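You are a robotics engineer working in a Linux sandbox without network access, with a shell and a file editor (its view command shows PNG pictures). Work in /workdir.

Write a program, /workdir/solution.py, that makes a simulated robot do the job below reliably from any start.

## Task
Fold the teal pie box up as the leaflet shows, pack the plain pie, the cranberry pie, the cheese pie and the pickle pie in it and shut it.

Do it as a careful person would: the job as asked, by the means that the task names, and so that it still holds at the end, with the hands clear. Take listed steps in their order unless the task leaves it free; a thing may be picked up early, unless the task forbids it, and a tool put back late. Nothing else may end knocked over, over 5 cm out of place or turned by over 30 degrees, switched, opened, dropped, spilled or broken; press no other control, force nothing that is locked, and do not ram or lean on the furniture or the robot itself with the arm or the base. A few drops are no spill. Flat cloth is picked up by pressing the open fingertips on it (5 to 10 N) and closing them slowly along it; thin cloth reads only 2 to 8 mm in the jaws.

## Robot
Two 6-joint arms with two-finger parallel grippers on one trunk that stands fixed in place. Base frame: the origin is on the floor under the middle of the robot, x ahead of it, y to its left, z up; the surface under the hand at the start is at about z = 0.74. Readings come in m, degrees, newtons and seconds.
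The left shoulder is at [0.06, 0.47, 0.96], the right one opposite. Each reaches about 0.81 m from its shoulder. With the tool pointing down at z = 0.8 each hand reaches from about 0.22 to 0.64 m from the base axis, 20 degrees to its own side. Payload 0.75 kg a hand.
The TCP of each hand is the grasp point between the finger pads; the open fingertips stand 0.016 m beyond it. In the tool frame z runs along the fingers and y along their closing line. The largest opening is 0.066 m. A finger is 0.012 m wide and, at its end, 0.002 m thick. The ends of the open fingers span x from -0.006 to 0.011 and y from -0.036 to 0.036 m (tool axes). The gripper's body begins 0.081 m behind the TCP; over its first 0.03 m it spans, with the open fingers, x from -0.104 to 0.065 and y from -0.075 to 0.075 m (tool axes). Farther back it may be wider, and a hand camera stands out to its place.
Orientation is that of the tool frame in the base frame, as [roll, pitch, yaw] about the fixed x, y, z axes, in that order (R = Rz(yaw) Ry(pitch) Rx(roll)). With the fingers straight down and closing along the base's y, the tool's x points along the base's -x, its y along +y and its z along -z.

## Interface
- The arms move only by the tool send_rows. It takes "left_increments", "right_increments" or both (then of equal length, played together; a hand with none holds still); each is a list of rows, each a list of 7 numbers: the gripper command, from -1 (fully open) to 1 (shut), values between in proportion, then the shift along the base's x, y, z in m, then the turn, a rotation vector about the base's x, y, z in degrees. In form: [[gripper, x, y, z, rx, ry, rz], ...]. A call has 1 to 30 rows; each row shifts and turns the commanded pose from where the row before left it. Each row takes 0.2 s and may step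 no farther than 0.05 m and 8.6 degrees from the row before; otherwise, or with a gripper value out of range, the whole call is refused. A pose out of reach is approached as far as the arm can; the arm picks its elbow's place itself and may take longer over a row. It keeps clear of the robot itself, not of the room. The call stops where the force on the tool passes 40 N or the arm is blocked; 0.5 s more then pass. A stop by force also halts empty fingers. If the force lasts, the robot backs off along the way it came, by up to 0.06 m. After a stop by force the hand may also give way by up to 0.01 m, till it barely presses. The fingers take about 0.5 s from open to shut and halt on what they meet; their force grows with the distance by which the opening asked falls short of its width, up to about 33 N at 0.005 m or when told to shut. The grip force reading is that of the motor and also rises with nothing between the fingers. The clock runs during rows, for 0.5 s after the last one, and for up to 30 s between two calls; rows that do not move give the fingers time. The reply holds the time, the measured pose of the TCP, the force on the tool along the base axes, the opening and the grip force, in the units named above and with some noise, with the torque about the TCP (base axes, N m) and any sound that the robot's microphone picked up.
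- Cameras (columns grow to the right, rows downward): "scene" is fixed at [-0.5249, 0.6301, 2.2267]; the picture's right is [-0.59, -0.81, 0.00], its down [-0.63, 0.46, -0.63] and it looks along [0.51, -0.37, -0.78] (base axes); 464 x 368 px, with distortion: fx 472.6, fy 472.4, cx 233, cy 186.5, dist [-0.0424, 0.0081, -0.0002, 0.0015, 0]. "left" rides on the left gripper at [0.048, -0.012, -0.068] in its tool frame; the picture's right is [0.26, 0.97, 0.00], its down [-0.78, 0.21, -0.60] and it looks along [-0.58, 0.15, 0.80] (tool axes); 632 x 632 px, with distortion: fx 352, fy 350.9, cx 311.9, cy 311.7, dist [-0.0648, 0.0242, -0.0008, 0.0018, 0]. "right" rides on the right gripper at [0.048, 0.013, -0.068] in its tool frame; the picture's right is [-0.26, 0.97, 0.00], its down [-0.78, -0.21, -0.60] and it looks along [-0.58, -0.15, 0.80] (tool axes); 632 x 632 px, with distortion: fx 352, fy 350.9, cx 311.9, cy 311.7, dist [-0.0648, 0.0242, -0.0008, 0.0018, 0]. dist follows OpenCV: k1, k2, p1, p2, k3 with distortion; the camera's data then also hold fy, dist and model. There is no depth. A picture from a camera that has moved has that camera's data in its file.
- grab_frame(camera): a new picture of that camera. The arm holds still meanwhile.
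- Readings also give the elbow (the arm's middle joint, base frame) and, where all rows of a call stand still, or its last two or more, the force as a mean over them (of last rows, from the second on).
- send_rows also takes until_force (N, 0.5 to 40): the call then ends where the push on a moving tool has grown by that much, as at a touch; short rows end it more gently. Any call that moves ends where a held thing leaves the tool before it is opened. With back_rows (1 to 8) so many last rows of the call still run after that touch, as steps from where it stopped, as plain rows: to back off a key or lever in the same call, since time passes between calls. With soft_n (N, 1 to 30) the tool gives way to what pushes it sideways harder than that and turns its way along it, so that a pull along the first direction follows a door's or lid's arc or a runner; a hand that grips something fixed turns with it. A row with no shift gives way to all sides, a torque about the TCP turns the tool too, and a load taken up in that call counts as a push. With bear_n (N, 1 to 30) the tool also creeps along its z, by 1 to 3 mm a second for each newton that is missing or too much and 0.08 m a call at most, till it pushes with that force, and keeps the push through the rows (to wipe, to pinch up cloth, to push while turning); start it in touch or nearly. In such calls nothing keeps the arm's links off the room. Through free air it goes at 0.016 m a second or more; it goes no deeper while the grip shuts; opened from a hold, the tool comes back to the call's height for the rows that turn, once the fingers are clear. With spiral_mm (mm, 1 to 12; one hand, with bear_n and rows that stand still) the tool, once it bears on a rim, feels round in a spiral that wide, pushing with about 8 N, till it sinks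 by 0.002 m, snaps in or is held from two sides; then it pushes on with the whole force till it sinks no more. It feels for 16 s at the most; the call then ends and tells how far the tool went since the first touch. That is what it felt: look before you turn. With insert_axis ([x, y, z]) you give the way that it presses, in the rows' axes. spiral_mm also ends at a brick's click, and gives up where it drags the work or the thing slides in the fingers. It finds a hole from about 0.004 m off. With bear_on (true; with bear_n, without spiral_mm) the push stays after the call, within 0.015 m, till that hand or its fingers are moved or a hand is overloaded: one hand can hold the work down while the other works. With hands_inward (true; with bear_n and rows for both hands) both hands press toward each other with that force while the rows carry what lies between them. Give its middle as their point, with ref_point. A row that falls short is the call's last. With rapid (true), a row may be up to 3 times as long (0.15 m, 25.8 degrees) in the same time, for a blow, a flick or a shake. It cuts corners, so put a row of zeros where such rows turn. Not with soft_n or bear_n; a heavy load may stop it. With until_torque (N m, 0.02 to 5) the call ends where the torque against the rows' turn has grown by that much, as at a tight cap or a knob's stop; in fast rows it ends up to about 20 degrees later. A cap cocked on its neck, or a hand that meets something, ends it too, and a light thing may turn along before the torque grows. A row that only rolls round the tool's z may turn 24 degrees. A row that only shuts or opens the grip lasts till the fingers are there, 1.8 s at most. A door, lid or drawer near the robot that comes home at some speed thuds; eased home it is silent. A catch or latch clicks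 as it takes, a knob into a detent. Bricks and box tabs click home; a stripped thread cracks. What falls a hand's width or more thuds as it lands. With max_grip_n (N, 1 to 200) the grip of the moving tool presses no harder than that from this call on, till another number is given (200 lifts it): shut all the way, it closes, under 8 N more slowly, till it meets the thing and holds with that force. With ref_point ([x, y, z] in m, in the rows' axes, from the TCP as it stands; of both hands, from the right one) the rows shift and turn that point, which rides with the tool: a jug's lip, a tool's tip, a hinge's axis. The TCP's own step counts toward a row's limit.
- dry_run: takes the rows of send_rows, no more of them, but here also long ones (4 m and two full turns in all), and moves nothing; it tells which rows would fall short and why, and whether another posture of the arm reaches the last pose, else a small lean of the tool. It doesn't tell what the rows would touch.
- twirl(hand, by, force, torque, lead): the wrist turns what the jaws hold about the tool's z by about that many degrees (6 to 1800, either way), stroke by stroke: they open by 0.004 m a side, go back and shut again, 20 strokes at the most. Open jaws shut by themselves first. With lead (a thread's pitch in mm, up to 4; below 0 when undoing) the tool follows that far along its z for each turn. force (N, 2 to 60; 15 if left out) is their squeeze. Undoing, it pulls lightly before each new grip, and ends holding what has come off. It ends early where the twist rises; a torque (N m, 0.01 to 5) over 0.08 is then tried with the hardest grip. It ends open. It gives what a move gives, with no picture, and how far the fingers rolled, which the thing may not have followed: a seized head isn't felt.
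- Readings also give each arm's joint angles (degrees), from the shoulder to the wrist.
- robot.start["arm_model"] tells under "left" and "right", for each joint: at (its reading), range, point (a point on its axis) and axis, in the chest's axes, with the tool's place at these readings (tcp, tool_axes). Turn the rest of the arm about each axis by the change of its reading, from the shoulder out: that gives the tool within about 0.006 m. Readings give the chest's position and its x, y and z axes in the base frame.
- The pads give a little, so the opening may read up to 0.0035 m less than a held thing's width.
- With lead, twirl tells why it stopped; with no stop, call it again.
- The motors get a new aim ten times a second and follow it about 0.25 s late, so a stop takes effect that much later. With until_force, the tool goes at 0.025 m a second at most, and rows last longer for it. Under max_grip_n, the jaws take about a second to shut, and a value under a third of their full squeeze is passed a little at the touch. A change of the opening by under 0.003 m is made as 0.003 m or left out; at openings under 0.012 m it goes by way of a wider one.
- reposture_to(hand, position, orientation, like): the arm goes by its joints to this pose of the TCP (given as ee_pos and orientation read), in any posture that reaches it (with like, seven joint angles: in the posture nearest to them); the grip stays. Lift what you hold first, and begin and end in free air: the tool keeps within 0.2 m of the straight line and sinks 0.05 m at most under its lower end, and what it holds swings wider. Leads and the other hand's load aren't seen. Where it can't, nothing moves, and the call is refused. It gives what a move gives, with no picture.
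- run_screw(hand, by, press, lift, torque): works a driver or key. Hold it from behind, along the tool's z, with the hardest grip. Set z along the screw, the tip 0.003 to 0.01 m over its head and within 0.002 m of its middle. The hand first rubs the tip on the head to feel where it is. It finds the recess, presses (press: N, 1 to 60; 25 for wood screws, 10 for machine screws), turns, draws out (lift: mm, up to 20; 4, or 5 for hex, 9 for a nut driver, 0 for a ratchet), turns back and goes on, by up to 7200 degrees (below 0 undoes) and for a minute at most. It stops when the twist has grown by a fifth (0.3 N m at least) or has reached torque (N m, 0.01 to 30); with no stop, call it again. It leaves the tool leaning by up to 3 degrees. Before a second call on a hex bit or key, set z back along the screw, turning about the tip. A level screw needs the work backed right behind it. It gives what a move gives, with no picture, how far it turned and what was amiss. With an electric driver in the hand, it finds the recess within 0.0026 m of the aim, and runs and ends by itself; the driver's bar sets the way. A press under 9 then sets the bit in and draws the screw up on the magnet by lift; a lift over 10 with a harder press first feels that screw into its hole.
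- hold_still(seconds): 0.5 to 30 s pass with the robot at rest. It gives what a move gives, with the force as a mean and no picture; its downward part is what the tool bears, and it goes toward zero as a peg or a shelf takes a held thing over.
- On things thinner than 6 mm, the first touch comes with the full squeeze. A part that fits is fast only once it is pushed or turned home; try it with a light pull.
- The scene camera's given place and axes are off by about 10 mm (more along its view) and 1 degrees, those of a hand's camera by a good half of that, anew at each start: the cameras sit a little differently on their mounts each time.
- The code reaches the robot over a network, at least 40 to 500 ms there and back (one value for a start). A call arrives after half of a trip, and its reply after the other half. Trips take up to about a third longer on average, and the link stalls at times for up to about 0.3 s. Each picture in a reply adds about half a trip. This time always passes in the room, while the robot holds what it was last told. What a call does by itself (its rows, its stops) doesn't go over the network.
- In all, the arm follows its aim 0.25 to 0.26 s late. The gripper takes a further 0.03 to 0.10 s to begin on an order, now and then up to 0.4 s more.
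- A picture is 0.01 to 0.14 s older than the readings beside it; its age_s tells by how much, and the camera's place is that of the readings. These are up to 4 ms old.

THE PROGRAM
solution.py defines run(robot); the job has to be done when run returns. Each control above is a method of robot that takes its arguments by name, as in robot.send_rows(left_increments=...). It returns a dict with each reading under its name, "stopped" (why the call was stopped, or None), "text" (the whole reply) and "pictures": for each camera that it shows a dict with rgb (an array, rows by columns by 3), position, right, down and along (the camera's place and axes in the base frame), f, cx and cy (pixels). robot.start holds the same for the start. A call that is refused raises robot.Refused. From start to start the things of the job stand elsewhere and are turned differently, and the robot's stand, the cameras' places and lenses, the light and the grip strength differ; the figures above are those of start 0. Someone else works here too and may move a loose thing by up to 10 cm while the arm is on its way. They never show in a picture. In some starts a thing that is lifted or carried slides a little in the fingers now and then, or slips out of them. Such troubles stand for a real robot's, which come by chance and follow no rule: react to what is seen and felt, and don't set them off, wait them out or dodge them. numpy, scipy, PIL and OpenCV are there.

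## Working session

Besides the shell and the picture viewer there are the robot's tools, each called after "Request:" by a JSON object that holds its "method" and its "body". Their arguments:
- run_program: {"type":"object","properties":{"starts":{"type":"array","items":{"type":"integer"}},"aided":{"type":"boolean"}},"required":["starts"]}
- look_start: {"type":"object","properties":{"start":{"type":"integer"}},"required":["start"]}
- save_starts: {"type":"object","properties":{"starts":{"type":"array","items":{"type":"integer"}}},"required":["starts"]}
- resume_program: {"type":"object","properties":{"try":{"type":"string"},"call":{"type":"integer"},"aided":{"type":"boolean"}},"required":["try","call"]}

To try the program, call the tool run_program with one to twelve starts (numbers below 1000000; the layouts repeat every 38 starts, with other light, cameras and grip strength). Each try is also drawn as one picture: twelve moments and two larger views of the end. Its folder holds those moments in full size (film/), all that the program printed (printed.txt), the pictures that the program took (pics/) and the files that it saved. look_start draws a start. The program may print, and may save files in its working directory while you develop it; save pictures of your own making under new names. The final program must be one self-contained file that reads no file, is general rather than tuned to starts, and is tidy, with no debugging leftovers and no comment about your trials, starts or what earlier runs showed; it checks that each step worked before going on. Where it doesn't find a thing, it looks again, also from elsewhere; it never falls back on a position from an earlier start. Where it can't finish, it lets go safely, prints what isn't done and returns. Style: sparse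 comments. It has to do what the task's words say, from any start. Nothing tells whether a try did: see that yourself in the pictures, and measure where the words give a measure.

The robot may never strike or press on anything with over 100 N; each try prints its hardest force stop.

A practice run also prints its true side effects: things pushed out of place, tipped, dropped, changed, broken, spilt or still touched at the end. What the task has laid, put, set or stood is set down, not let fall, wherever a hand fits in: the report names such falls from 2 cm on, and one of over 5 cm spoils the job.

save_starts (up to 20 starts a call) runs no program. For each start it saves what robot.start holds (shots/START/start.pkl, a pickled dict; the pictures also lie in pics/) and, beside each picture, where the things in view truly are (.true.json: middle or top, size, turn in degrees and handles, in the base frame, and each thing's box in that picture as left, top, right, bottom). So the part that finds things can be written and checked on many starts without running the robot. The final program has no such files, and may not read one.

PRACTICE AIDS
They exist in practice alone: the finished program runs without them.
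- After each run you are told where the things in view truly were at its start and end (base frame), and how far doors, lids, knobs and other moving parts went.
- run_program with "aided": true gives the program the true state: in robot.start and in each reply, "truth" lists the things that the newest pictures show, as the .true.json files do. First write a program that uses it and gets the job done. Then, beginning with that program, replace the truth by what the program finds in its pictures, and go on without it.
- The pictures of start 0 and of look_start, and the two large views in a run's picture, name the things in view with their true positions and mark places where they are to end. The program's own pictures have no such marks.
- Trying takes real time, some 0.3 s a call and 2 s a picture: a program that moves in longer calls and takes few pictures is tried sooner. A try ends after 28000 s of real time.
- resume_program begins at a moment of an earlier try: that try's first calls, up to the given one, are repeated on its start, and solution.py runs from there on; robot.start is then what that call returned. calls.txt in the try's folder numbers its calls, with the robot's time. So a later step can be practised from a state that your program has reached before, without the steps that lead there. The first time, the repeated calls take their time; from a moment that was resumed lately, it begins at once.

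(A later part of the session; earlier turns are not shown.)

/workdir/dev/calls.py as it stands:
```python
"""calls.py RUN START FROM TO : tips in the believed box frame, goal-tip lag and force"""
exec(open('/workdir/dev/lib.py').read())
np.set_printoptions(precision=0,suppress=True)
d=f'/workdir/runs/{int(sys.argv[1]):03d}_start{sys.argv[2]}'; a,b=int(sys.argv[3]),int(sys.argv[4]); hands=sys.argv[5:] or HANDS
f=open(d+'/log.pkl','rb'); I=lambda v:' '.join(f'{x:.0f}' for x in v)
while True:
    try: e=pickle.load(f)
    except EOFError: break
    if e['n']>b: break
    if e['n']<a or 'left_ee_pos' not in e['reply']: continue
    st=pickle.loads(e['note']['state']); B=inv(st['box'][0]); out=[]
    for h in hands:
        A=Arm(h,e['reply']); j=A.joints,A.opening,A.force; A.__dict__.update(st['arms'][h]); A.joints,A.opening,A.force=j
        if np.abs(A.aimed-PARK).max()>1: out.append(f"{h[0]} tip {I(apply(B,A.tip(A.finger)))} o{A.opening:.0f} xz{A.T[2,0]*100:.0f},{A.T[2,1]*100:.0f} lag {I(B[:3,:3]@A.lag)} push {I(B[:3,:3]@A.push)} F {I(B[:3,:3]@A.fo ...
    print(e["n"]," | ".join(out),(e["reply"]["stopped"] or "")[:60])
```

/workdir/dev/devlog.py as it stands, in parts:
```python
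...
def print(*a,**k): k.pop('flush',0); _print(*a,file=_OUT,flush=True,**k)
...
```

Request:
{"method": "resume_program", "body": {"try": "083_start322", "call": 569, "aided": true}}

```text
start 322: the program ran to its end; ended at 1581 s after 3 calls; force stops 0; side effects: pie box back is still touched; pie box lid is still touched; picture: runs/086_start322/film.png
truly, at the start (base frame, m): teal pie box middle [0.41, 0.076, 0.741], turned -2.0 degrees; plain pie middle [0.463, -0.286, 0.76], turned 26.0 degrees; teal pie box inside top [0.41, 0.077, 0.743], turned -2.0 degrees; cranberry pie middle [0.542, -0.248, 0.76], turned 66.0 degrees; cheese pie middle [0.425, -0.207, 0.76], turned 106.0 degrees; pickle pie middle [0.504, -0.169, 0.76], turned 146.0 degrees; teal pie box left side middle [0.301, 0.079, 0.741], turned to 0.0 degrees (shut 90.0, open 0.0); teal pie box front wall middle [0.407, -0.039, 0.741], turned to -0.0 degrees (shut 90.0, open 0.0); teal pie box left front ear middle [0.298, -0.038, 0.741], turned to -0.0 degrees (shut 90.0, open 0.0); pie tray middle [0.484, -0.227, 0.744], turned 26.0 degrees; teal pie box wall top middle [0.406, -0.064, 0.741], turned to -0.0 degrees (shut 90.0, open 0.0); teal pie box inner wall middle [0.406, -0.09, 0.741], turned to 0.0 degrees (shut 90.0, open 0.0); teal pie box left back ear middle [0.305, 0.192, 0.741], turned to 0.0 degrees (shut 90.0, open 0.0); teal pie box back wall middle [0.414, 0.19, 0.741], turned to -0.0 degrees (shut 90.0, open 0.0); teal pie box right side middle [0.519, 0.073, 0.741], turned to 0.0 degrees (shut 90.0, open 0.0); teal pie box right front ear middle [0.516, -0.044, 0.741], turned to -0.0 degrees (shut 90.0, open 0.0)
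truly, at the end (base frame, m): teal pie box middle [0.374, -0.008, 0.741], turned -1.0 degrees; teal pie box inside top [0.374, -0.006, 0.743], turned -1.0 degrees; cheese pie middle [0.41, -0.047, 0.759], turned 107.0 degrees; pickle pie middle [0.336, -0.044, 0.759], turned 117.0 degrees; teal pie box back wall middle [0.375, 0.083, 0.764], turned to 90.5 degrees (shut 90.0, open 0.0); teal pie box wall top middle [0.373, -0.097, 0.787], turned to 79.5 degrees (shut 90.0, open 0.0); teal pie box lid flap middle [0.373, -0.094, 0.834], turned to 56.8 degrees (shut 90.0, open 0.0); teal pie box lid middle [0.374, 0.002, 0.816], turned to 69.6 degrees (shut 90.0, open 0.0); teal pie box front wall middle [0.373, -0.1, 0.764], turned to 89.5 degrees (shut 90.0, open 0.0); teal pie box inner wall middle [0.373, -0.093, 0.766], turned to 99.5 degrees (shut 90.0, open 0.0); teal pie box left lid wing middle [0.294, -0.006, 0.801], turned to 97.6 degrees (shut 90.0, open 0.0); teal pie box right lid wing middle [0.454, -0.008, 0.801], turned to 97.1 degrees (shut 90.0, open 0.0); teal pie box left side middle [0.287, -0.007, 0.764], turned to 88.6 degrees (shut 90.0, open 0.0); teal pie box right side middle [0.461, -0.009, 0.764], turned to 88.6 degrees (shut 90.0, open 0.0); pie tray middle [0.483, -0.227, 0.744], turned 26.0 degrees; pie box leaflet middle [0.711, 0.145, 0.873], turned -74.0 degrees
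truly, parts that move: teal pie box left side turns from 90 (shut) to 0 (open) degrees: 0 at the start, 0 to 155 on the way, 88.6 at the end; teal pie box front wall turns from 90 (shut) to 0 (open) degrees: -0 at the start, -0.6 to 90.7 on the way, 89.5 at the end; teal pie box left front ear turns from 90 (shut) to 0 (open) degrees: -0 at the start, -60.4 to 138 on the way, 89.7 at the end; teal pie box wall top turns from 90 (shut) to 0 (open) degrees: -0 at the start, -0 to 98.2 on the way, 79.5 at the end; teal pie box inner wall turns from 90 (shut) to 0 (open) degrees: 0 at the start, 0 to 109.9 on the way, 99.5 at the end; teal pie box left back ear turns from 90 (shut) to 0 (open) degrees: 0 at the start, -60.4 to 136.1 on the way, 90 at the end; teal pie box back wall turns from 90 (shut) to 0 (open) degrees: -0 at the start, -0.2 to 90.6 on the way, 90.5 at the end; teal pie box right side turns from 90 (shut) to 0 (open) degrees: 0 at the start, 0 to 153.9 on the way, 88.6 at the end
teal pie box None [374.  -8. 741.] -1.0 0
inside None [0 0 0] -1.0 None
cheese pie None [410. -47. 759.] 107.0 0
pickle pie None [336. -44. 759.] 117.0 0
back wall 90.5 [375.  83. 764.] None None
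wall top 79.5 [373. -97. 787.] None None
lid flap 56.8 [373. -94. 834.] None None
lid 69.6 [374.   2. 816.] None None
front wall 89.5 [ 373. -100.  764.] None None
left back ear 90.0 [313.  81. 765.] None None
right back ear 90.0 [436.  79. 765.] None None
inner wall 99.5 [373. -93. 766.] None None
right front ear 89.6 [431. -97. 765.] None None
left front ear 89.7 [314. -96. 765.] None None
left lid wing 97.6 [294.  -6. 801.] None None
left side 88.6 [287.  -7. 764.] None None
right lid wing 97.1 [454.  -8. 801.] None None
right side 88.6 [461.  -9. 764.] None None
pie tray None [ 483. -227.  744.] 26.0 0
pie box leaflet None [711. 145. 873.] -74.0 0
taken
```

```bash
cd /workdir && cat > solution.py <<'EOF'
import numpy as np
def run(robot):
    seen={}
    for cam in ('scene','left','right'):
        r=robot.grab_frame(camera=cam)
        for t in r.get('truth',[]): seen[t['name'].replace('teal pie box ','')]=t
    print([(k,t.get('now')) for k,t in seen.items() if k in('lid','lid flap','back wall')])
    print([(k,v) for k,v in robot.start.items() if k.endswith(('pos','orientation','force'))])
EOF
python3 dev/calls.py 84 322 605 622 2>&1 | cut -c1-250
```

```text
605 l tip -1 91 34 o66 xz1,-52 lag -1 -2 2 push -0 -3 -3 F -3 7 2 | r tip 1 -94 34 o0 xz-0,72 lag -1 -1 -0 push 0 2 0 F 0 -3 1 
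606 l tip -3 87 35 o66 xz0,-52 lag 1 2 1 push -0 -3 -3 F -1 4 2 | r tip 3 -142 62 o0 xz-1,53 lag -3 0 -1 push 0 0 0 F 1 0 -4 
608 l tip -4 92 34 o66 xz0,-48 lag 4 1 2 push -0 -1 -3 F -3 3 3 | r tip 1 -117 57 o0 xz-0,50 lag -1 -1 -1 push 0 0 0 F -4 -4 1 
609 l tip -4 91 36 o66 xz0,-48 lag 4 3 1 push -0 -3 -3 F 4 -3 -2 | r tip 0 -101 57 o0 xz-0,50 lag -0 -2 -1 push 0 2 0 F -3 -3 2 
610 l tip -4 91 38 o66 xz0,-49 lag 4 3 -1 push -0 -4 -3 F 3 1 1 | r tip 0 -93 56 o0 xz-0,50 lag -0 -2 0 push 0 3 0 F -3 -5 2 
611 l tip -4 92 38 o66 xz-0,-49 lag 4 4 -2 push -0 -6 -4 F 2 3 6 | r tip -1 -87 55 o0 xz-1,55 lag 1 -1 2 push 0 5 0 F 2 -3 -0 
612 l tip -4 91 38 o66 xz-0,-50 lag 4 6 -3 push -0 -7 -5 F -1 7 11 | r tip -2 -80 54 o0 xz-0,64 lag 2 -0 3 push 0 6 0 F 2 -3 -2 
613 l tip -4 90 38 o66 xz-1,-50 lag 4 8 -4 push -0 -7 -6 F -1 7 14 | r tip -2 -79 56 o0 xz-0,67 lag 2 -1 2 push 0 6 0 F 2 -3 -2 
614 l tip -3 89 41 o66 xz-1,-46 lag 3 9 -8 push -0 -7 -8 F -5 13 17 | r tip -3 -79 56 o0 xz0,67 lag 3 -1 3 push 0 6 0 F 4 -2 -5 
615 l tip -2 87 41 o66 xz-2,-42 lag 2 10 -11 push -0 -7 -10 F -4 11 16 | r tip -5 -80 55 o0 xz1,67 lag 5 -1 4 push 0 6 0 F 5 0 -8 
616 l tip -3 86 36 o66 xz-2,-37 lag 3 11 -9 push -0 -7 -12 F -4 9 17 | r tip -7 -79 56 o0 xz1,67 lag 7 -4 3 push 0 6 0 F 5 -1 -3 
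617 l tip -3 87 37 o66 xz-1,-33 lag 3 11 -10 push -0 -7 -12 F -5 11 18 | r tip -7 -82 55 o0 xz1,67 lag 7 -3 5 push 0 6 0 F 4 -1 -4 
618 l tip -4 90 28 o66 xz-1,-27 lag 4 8 -2 push -0 -4 -11 F 0 0 6 | r tip -4 -88 63 o0 xz0,67 lag 4 -4 -2 push 0 3 0 F 3 2 -3 
619 l tip -5 95 31 o66 xz-0,-24 lag 5 3 1 push -0 -1 -10 F -3 1 2 | r tip 1 -117 57 o0 xz0,67 lag -1 -0 -0 push 0 0 0 F 4 3 -5 
620 l tip -5 95 35 o66 xz-0,-17 lag 5 2 -1 push -0 -1 -12 F -6 9 15 | r tip 1 -133 57 o0 xz-0,67 lag -1 -0 -0 push 0 0 0 F 5 2 -5 
621 l tip -5 94 37 o65 xz0,-14 lag 5 1 -2 push -0 -1 -15 F -8 11 18 | r tip 2 -131 57 o0 xz-0,67 lag -2 -0 -1 push 0 0 0 F -3 -2 2 
```

Request:
{"method": "resume_program", "body": {"try": "083_start322", "call": 573, "aided": true}}

```text
start 322: the program ran to its end; ended at 1586 s after 3 calls; force stops 0; side effects: pie box lid is still touched; pie box flap is still touched; picture: runs/087_start322/film.png
truly, at the start (base frame, m): teal pie box middle [0.41, 0.076, 0.741], turned -2.0 degrees; plain pie middle [0.463, -0.286, 0.76], turned 26.0 degrees; teal pie box inside top [0.41, 0.077, 0.743], turned -2.0 degrees; cranberry pie middle [0.542, -0.248, 0.76], turned 66.0 degrees; cheese pie middle [0.425, -0.207, 0.76], turned 106.0 degrees; pickle pie middle [0.504, -0.169, 0.76], turned 146.0 degrees; teal pie box left side middle [0.301, 0.079, 0.741], turned to 0.0 degrees (shut 90.0, open 0.0); teal pie box front wall middle [0.407, -0.039, 0.741], turned to -0.0 degrees (shut 90.0, open 0.0); teal pie box left front ear middle [0.298, -0.038, 0.741], turned to -0.0 degrees (shut 90.0, open 0.0); pie tray middle [0.484, -0.227, 0.744], turned 26.0 degrees; teal pie box wall top middle [0.406, -0.064, 0.741], turned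 to -0.0 degrees (shut 90.0, open 0.0); teal pie box inner wall middle [0.406, -0.09, 0.741], turned to 0.0 degrees (shut 90.0, open 0.0); teal pie box left back ear middle [0.305, 0.192, 0.741], turned to 0.0 degrees (shut 90.0, open 0.0); teal pie box back wall middle [0.414, 0.19, 0.741], turned to -0.0 degrees (shut 90.0, open 0.0); teal pie box right side middle [0.519, 0.073, 0.741], turned to 0.0 degrees (shut 90.0, open 0.0); teal pie box right front ear middle [0.516, -0.044, 0.741], turned to -0.0 degrees (shut 90.0, open 0.0)
truly, at the end (base frame, m): teal pie box middle [0.374, -0.008, 0.741], turned -1.0 degrees; cheese pie middle [0.41, -0.047, 0.759], turned 107.0 degrees; pickle pie middle [0.335, -0.044, 0.759], turned 117.0 degrees; teal pie box wall top middle [0.373, -0.097, 0.787], turned to 79.5 degrees (shut 90.0, open 0.0); teal pie box lid flap middle [0.373, -0.086, 0.834], turned to 84.2 degrees (shut 90.0, open 0.0); teal pie box inner wall middle [0.373, -0.093, 0.766], turned to 99.4 degrees (shut 90.0, open 0.0); teal pie box front wall middle [0.373, -0.1, 0.764], turned to 89.5 degrees (shut 90.0, open 0.0); teal pie box back wall middle [0.375, 0.083, 0.764], turned to 90.6 degrees (shut 90.0, open 0.0); teal pie box lid middle [0.374, 0.002, 0.818], turned to 68.0 degrees (shut 90.0, open 0.0); teal pie box left lid wing middle [0.294, -0.006, 0.803], turned to 97.6 degrees (shut 90.0, open 0.0); teal pie box right lid wing middle [0.454, -0.008, 0.803], turned to 97.1 degrees (shut 90.0, open 0.0); teal pie box left side middle [0.287, -0.007, 0.764], turned to 88.6 degrees (shut 90.0, open 0.0); teal pie box right side middle [0.461, -0.009, 0.764], turned to 88.6 degrees (shut 90.0, open 0.0); pie tray middle [0.483, -0.227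, 0.744], turned 26.0 degrees; pie box leaflet middle [0.711, 0.145, 0.873], turned -74.0 degrees
truly, parts that move: teal pie box left side turns from 90 (shut) to 0 (open) degrees: 0 at the start, 0 to 88.6 on the way, 88.6 at the end; teal pie box front wall turns from 90 (shut) to 0 (open) degrees: -0 at the start, -0 to 89.5 on the way, 89.5 at the end; teal pie box left front ear turns from 90 (shut) to 0 (open) degrees: -0 at the start, -0 to -0 on the way, -0 at the end; teal pie box wall top turns from 90 (shut) to 0 (open) degrees: -0 at the start, -0 to 79.5 on the way, 79.5 at the end; teal pie box inner wall turns from 90 (shut) to 0 (open) degrees: 0 at the start, 0 to 99.5 on the way, 99.4 at the end; teal pie box left back ear turns from 90 (shut) to 0 (open) degrees: 0 at the start, 0 to 0 on the way, 0 at the end; teal pie box back wall turns from 90 (shut) to 0 (open) degrees: -0 at the start, -0 to 90.6 on the way, 90.6 at the end; teal pie box right side turns from 90 (shut) to 0 (open) degrees: 0 at the start, 0 to 88.6 on the way, 88.6 at the end
[('lid flap', 84.1), ('back wall', 90.6), ('lid', 68.0)]
[('left_ee_pos', [0.3687, 0.0619, 0.804]), ('left_orientation', [-151.4, 2.8, 178.4]), ('left_force', [2.6, 1.5, 3.9]), ('left_finger_force', 0.0), ('right_ee_pos', [0.3688, -0.0984, 0.8055]), ('right_orientation', [147.7, 2.7, -173.0]), ('right_force', [2.6, -2.7, 0.1]), ('right_finger_force', 26.2)]
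```

Request:
{"method": "resume_program", "body": {"try": "083_start322", "call": 579, "aided": true}}

```text
start 322: the program ran to its end; ended at 1591 s after 3 calls; force stops 0; side effects: pie box lid is still touched; pie box flap is still touched; picture: runs/088_start322/film.png
truly, at the start (base frame, m): teal pie box middle [0.41, 0.076, 0.741], turned -2.0 degrees; plain pie middle [0.463, -0.286, 0.76], turned 26.0 degrees; teal pie box inside top [0.41, 0.077, 0.743], turned -2.0 degrees; cranberry pie middle [0.542, -0.248, 0.76], turned 66.0 degrees; cheese pie middle [0.425, -0.207, 0.76], turned 106.0 degrees; pickle pie middle [0.504, -0.169, 0.76], turned 146.0 degrees; teal pie box left side middle [0.301, 0.079, 0.741], turned to 0.0 degrees (shut 90.0, open 0.0); teal pie box front wall middle [0.407, -0.039, 0.741], turned to -0.0 degrees (shut 90.0, open 0.0); teal pie box left front ear middle [0.298, -0.038, 0.741], turned to -0.0 degrees (shut 90.0, open 0.0); pie tray middle [0.484, -0.227, 0.744], turned 26.0 degrees; teal pie box wall top middle [0.406, -0.064, 0.741], turned to -0.0 degrees (shut 90.0, open 0.0); teal pie box inner wall middle [0.406, -0.09, 0.741], turned to 0.0 degrees (shut 90.0, open 0.0); teal pie box left back ear middle [0.305, 0.192, 0.741], turned to 0.0 degrees (shut 90.0, open 0.0); teal pie box back wall middle [0.414, 0.19, 0.741], turned to -0.0 degrees (shut 90.0, open 0.0); teal pie box right side middle [0.519, 0.073, 0.741], turned to 0.0 degrees (shut 90.0, open 0.0); teal pie box right front ear middle [0.516, -0.044, 0.741], turned to -0.0 degrees (shut 90.0, open 0.0)
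truly, at the end (base frame, m): teal pie box middle [0.375, -0.023, 0.741], turned -3.0 degrees; cheese pie middle [0.41, -0.063, 0.759], turned 104.0 degrees; pickle pie middle [0.335, -0.058, 0.759], turned 115.0 degrees; teal pie box wall top middle [0.371, -0.111, 0.787], turned to 79.5 degrees (shut 90.0, open 0.0); teal pie box lid flap middle [0.372, -0.096, 0.83], turned to 103.5 degrees (shut 90.0, open 0.0); teal pie box inner wall middle [0.371, -0.108, 0.766], turned to 99.4 degrees (shut 90.0, open 0.0); teal pie box front wall middle [0.371, -0.115, 0.764], turned to 89.5 degrees (shut 90.0, open 0.0); teal pie box back wall middle [0.379, 0.068, 0.764], turned to 90.7 degrees (shut 90.0, open 0.0); teal pie box lid middle [0.376, -0.013, 0.817], turned to 68.5 degrees (shut 90.0, open 0.0); teal pie box left lid wing middle [0.295, -0.018, 0.802], turned to 97.6 degrees (shut 90.0, open 0.0); teal pie box right lid wing middle [0.455, -0.026, 0.802], turned to 97.1 degrees (shut 90.0, open 0.0); teal pie box left side middle [0.288, -0.019, 0.764], turned to 88.6 degrees (shut 90.0, open 0.0); teal pie box right side middle [0.462, -0.027, 0.764], turned to 88.6 degrees (shut 90.0, open 0.0); pie tray middle [0.483, -0.227, 0.744], turned 26.0 degrees; pie box leaflet middle [0.711, 0.145, 0.873], turned -74.0 degrees
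truly, parts that move: teal pie box left side turns from 90 (shut) to 0 (open) degrees: 0 at the start, 0 to 88.6 on the way, 88.6 at the end; teal pie box front wall turns from 90 (shut) to 0 (open) degrees: -0 at the start, -0 to 89.5 on the way, 89.5 at the end; teal pie box left front ear turns from 90 (shut) to 0 (open) degrees: -0 at the start, -0 to -0 on the way, -0 at the end; teal pie box wall top turns from 90 (shut) to 0 (open) degrees: -0 at the start, -0 to 79.5 on the way, 79.5 at the end; teal pie box inner wall turns from 90 (shut) to 0 (open) degrees: 0 at the start, 0 to 99.5 on the way, 99.4 at the end; teal pie box left back ear turns from 90 (shut) to 0 (open) degrees: 0 at the start, 0 to 0 on the way, 0 at the end; teal pie box back wall turns from 90 (shut) to 0 (open) degrees: -0 at the start, -0 to 90.7 on the way, 90.7 at the end; teal pie box right side turns from 90 (shut) to 0 (open) degrees: 0 at the start, 0 to 88.6 on the way, 88.6 at the end
[('lid flap', 103.5), ('back wall', 90.7), ('lid', 68.5)]
[('left_ee_pos', [0.3726, 0.0444, 0.8108]), ('left_orientation', [-160.1, 4.5, 177.5]), ('left_force', [-9.0, 16.6, 29.3]), ('left_finger_force', 0.0), ('right_ee_pos', [0.3644, -0.0995, 0.799]), ('right_orientation', [140.1, 1.4, -173.5]), ('right_force', [7.8, 0.1, -15.9]), ('right_finger_force', 26.1)]
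```

```bash
cd /workdir && cat src/75_lid.py && cat src/55_watch.py; cat dev/exp/close54.py
```

```text
# ---------------------------------------------------------------- the lid

# For each panel that hangs on the lid: the way out from its crease, and points on the crease with the side to reach them from.
HEMS = {"wing" + SIGN[s]: (s * X, [(vec(s * 82.1, y, 0), s) for y in (279, 270)]) for s in SIGN} | {
    "flap": (Y, [(vec(x, 309.6, 0), side) for x in (0, -35, 35) for side in (1, -1)])}


def raise_stops(box, u, lean, flip, bend, pull):
    """The fingers take the lid by its flap and pull on it as they swing it up, which brings the back wall along."""
    grasp = grasp_at(vec(u, 322, 0), rot(Z * lean) @ -Y, flip)

    def stop(back, lid, opening=0, force=0.0):
        shape = box.bent({"back": back, "lid": lid, "flap": np.interp(back + lid, [80, 118], [0, -bend])})
        return Stop(shape.frames()["flap"] @ grasp, opening, shape.frames()["lid"][:3, :3] @ vec(0, force, 0.12 * force), shape)

    back, lid = box.angles["back"], box.angles["lid"]
    lifted = stop(back, max(lid, 36 - back), 44)
    first = lifted._replace(T=shifted(lifted.T, box.point("flap", u, 322) - lifted.box.point("flap", u, 322)), box=box)
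    last = stop(46, lid + 6, 26)
    return [backed(first, 45), first, lifted, lifted._replace(opening=0)] + \
        [stop(b, 28, force=pull) for b in np.linspace(back + 8, 90, 8)] + \
        [stop(76, 22, force=pull / 2), stop(62, 18), stop(46, lid + 6), last, backed(last, 45)]


def bend_stops(box, panel, point, lean, flip, lower, peak):
    """The fingers take a wing or the flap by its faces and turn it in, laying the lid back by a share meanwhile."""
    out = HEMS[panel][0]
    grasp = grasp_at(point + out * 19, rot(Z * lean) @ -out, flip)
    start, rest = box.angles[panel], rest_after(peak)

    def stop(angle, opening=0):
        keep = 1 - lower * np.clip((angle - start) / (peak - start), 0, 1)
        shape = box.bent({panel: angle, "back": box.angles["back"] * keep, "lid": box.angles["lid"] * keep})
        return Stop(shape.frames()[panel] @ grasp, opening, NO_FORCE, shape)

    return [backed(stop(start, 36), 42), stop(start, 36)] + [stop(a) for a in np.linspace(start, peak, 9)] + \
        [stop(a) for a in np.linspace(peak, rest, 4)[1:]] + [stop(rest, 22), backed(stop(rest, 22), 42)]


def clamp_stops(box, panel, point, lean, flip, most, peak, reach=29.0):
    """One finger on the back of the lid and one on a standing wing or flap squeeze the corner between them flat."""
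    out, F = HEMS[panel][0], box.frames()["lid"]
    start = box.angles[panel]

    def stop(angle, force=0.0, above=0.0, behind=0.0):
        tip = min(90 - angle / 2, most)
        turn = rot(np.cross(Z, out) * tip)
        R = turn @ grasp_at(point, rot(Z * lean) @ -out, flip)[:3, :3]
        p = point + out * (reach * cos(angle) + CARD / 2 * sin(angle)) + Z * (reach * sin(angle) - CARD / 2 * cos(angle))
        width = (p[2] + CARD / 2) / cos(tip) + behind + np.interp(angle, [95, 125], [3, -1.5])
        p = p + np.sign(R[:, 0] @ turn @ out) * R[:, 0] * TIP_WIDTH / 2 + turn @ Z * (above - width) / 2
        return Stop(F @ pose(p, R) @ pose(-fingertip(0)), min(width + above, MAX_OPEN), F[:3, :3] @ -out * force, box.bent({panel: angle}))

    first, last = stop(start, 0, 11, 5), stop(peak, 0, 38, 6)._replace(box=box.bent({panel: rest_after(peak)}))
    return [backed(first, 55), first] + \
        [stop(a, np.interp(a, [start, start + 15, 115, 135], [0, 3, 3, 0])) for a in np.linspace(start, peak, 12)] + [last, backed(last, 60)]


class LidFolder(Folder):
    def plan_raise(self, pull):
        options = [(abs(u) / 40 + (lean / 45) ** 2 + bend / 40, 0, lambda box, how=(u, lean, flip, bend): raise_stops(box, *how, pull))
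                   for u in (0, -25, 25) for lean in range(-45, 46, 15) for flip in (-1, 1) for bend in (0, 15, 30)]
        return self.best_of([(hand, options, ["flap"], floor_spots(10, -10, -30), 30) for hand in HANDS])

    def plan_bend(self, panel, peak):
        lowers = (0, 0.4, 0.8) if panel == "flap" else (0,)
        options = [((lean / 130) ** 2 + lower + i / 10, 0, lambda box, how=(point, side * lean, flip, lower): bend_stops(box, panel, *how, peak))
                   for i, (point, side) in enumerate(HEMS[panel][1]) for lean in range(0, 76, 5) for flip in (-1, 1) for lower in lowers]
        return self.best_of([(hand, options, [panel], floor_spots(10, -10, -30), 30) for hand in HANDS])

    def plan_clamp(self, panel, peak):
        options = [((lean / 130) ** 2 + i / 10 + (50 - most) / 30, 0, lambda box, how=(point, side * lean, flip, most): clamp_stops(box, panel, *how, peak))
                   for i, (point, side) in enumerate(HEMS[panel][1]) for lean in range(0, 71, 10) for flip in (-1, 1) for most in (50, 40, 30)]
        return self.best_of([(hand, options, [panel, "lid"] + ["flap"], floor_spots(10, -10, -30), 30) for hand in HANDS])
# ---------------------------------------------------------------- keeping an eye on the carton

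class Watcher(Cell):
    """Follows the carton's place and shape with the hands' cameras."""

    def __init__(self, robot):
        super().__init__(robot)
        self.wary, self.fixed = True, set()

    def carton_view(self, view):
        for top in [*self.pies.values(), *(self.box.at(*top) for top in self.box.cargo if self.box.angles["lid"] < 60)]:
            view.hide(top + PIE_RIMS, 4)
        return view

    def observe(self, hand, view=None):
        """Corrects the carton's place from where the hand stands."""
        slack = {name: 2.5 for name, angle in self.box.angles.items() if abs(angle) > 1 and name not in self.fixed}
        box, _, info = fit_carton([self.carton_view(view or self.look(hand))], self.box, (1.0, 0.2), (8.0, 4.0), slack, WIDE_SEARCH)
        if info["hits"] > 25 and info["share"] > 0.4:
            self.box = box
        elif info["free"] > 50 and self.wary:
            raise Astray("the carton is not where it was")

    def insight(self, hand, q, doubts):
        """How much a picture from the joint angles q would tell about each doubtful crease and about the carton's place."""
        arm, view = self[hand], copy.copy(self.last_views[hand])
        view.T, view.hidden = arm.pose_at(q) @ arm.mount, np.zeros_like(view.hidden)
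        for finger in (-1, 1):
            view.hide(apply(arm.pose_at(q), finger_points(MAX_OPEN, (finger,))), 5)
        self[self.other(hand)].cover(view, False)
        frames = self.box.frames()
        P, u, n, owner, free = visible_edges(self.carton_view(view), view.T, np.array(list(frames.values())))
        told, weight = [], np.where(free, 1.0, 0.15)
        for crease in doubts:
            turn = frames[crease] @ about(vec(*PANELS[crease][1], 0), PANELS[crease][2]) @ inv(frames[crease])
            shift = ((view.project(apply(turn, P)) - u) * n).sum(1).clip(-1, 1)
            told.append((weight * shift ** 2)[owner == NAMES.index(crease)].sum())
        return np.array(told + [weight[~MOVED_BY[owner][:, [CREASES.index(c) for c in doubts]].any(1)].sum() / 10])

    def inspect(self, hand, doubts, least=1):
        """Measures the carton from good viewpoints; doubts gives the range in which to seek the angle of each crease."""
        doubts = {crease: span for crease, span in doubts.items() if crease not in self.fixed}
        target = np.mean([self.box.point(name, *OUTLINES[NAMES.index(name)].mean(0)) for name in (*doubts, "floor")], 0)
        distance = 300 if {"lid", "flap"} & set(doubts) or not doubts else 240
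        options = [(q, self.insight(hand, q, doubts))
                   for q in self.vantages(hand, target, distance, lambda sights: 3 * (sights[:, 2] + 0.8) ** 2, 12)]
        views, told, box, info = [], 0.5, self.box, {"share": 0}
        while options and len(views) < 3:
            q, gain = options.pop(int(np.argmax([np.log(told + gain).mean() - np.abs(q - self[hand].aimed).max() / 250
                                                 for q, gain in options])))
            self.go(hand, q, MAX_OPEN)
            views.append(self.carton_view(self.look(hand)))
            told = told + gain
            box, info = make_out(views, self.box, doubts)
            if len(views) >= least and info["share"] > 0.6 and \
                    all(info["crease_hits"][c] >= 8 and info["angle_sd"][c] < 2 for c in doubts):
                break
        if info["share"] < 0.45:
            raise Astray("the carton was not made out")
        self.box = box
def tips(c,h): return ' '.join(str(apply(inv(c.box.T),c[h].tip(f))[1:]) for f in ((1,-1) if c[h].opening>9 else (0,)))
def horn(box,u,yaw,flip,tilt,y,z,force):
    R,low=fork(-1,tilt,yaw,flip)
    return Stop(box.T@pose(vec(u,y,z)-R@fingertip(2*TIP_THICK,-low),R),0,box.way(0,force,0),box)
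def rear(box,u,yaw,flip,tilt,fy,fz,y=93,z=36):
    R,low=fork(1,tilt,yaw*tilt/70,flip)
    return Stop(box.T@pose(vec(u,y,z)-R@fingertip(MAX_OPEN,low),R),MAX_OPEN,box.way(0,-fy,-fz),box)
def run(robot):
    c=start27(robot); A,B='left','right'
    c[A].finger=-1; c[B].finger=0
    c.stroke(B,[horn(c.box,0,0,-1,32,-135,62,0)]); c.observe(B); b=c.box
    ea,eb=np.zeros(3),np.zeros(3)
    for tilt,y,f,lt,fz in ((30,-115,0,29,3),(30,-100,1.5,29,3),(30,-90,3,29,3),(34,-82,4.5,29,4),(40,-76,6,29,5),(42,-75,6,29,6),(42,-75,6,26,8),(42,-75,6,23,10),(42,-76,6,20,12),(42,-78,6,17,12),(42,-86,3,15,11),(42,-110,0,14,10),(42,-130,0,10,12),(42,-130,0,8,15)):
        r,h=rear(b,0,0,-1,lt,f+1,fz),horn(b,0,0,-1,tilt,y,56,f)
        c.duet({A:[r._replace(T=shifted(r.T,ea))],B:[h._replace(T=shifted(h.T,eb))]},step=4)
        la,lb=c[A].lag-ea,c[B].lag-eb
        c.look(A); tr(c,B,f"{tips(c,A)} | {tips(c,B)} e {ea[1:]} {eb[1:]}")
        ea=np.clip(ea+0.6*la*[0,1,1],[-9,-9,-12],[9,5,5]); eb=np.clip(eb+0.6*(lb-la*[0,1,0])*[0,1,1],-5,12)
    c.pause(20); ckpt(c,'pressed')
    c.stroke(A,[rear(b,0,0,-1,10,0,0,98,40),rear(b,0,0,-1,14,0,0,110,70),rear(b,0,0,-1,30,0,0,150,130)])
    c.look(A); tr(c,B,'off'); c.pause(30); c.look(A); c.look('scene'); tr(c,B,'later')
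```

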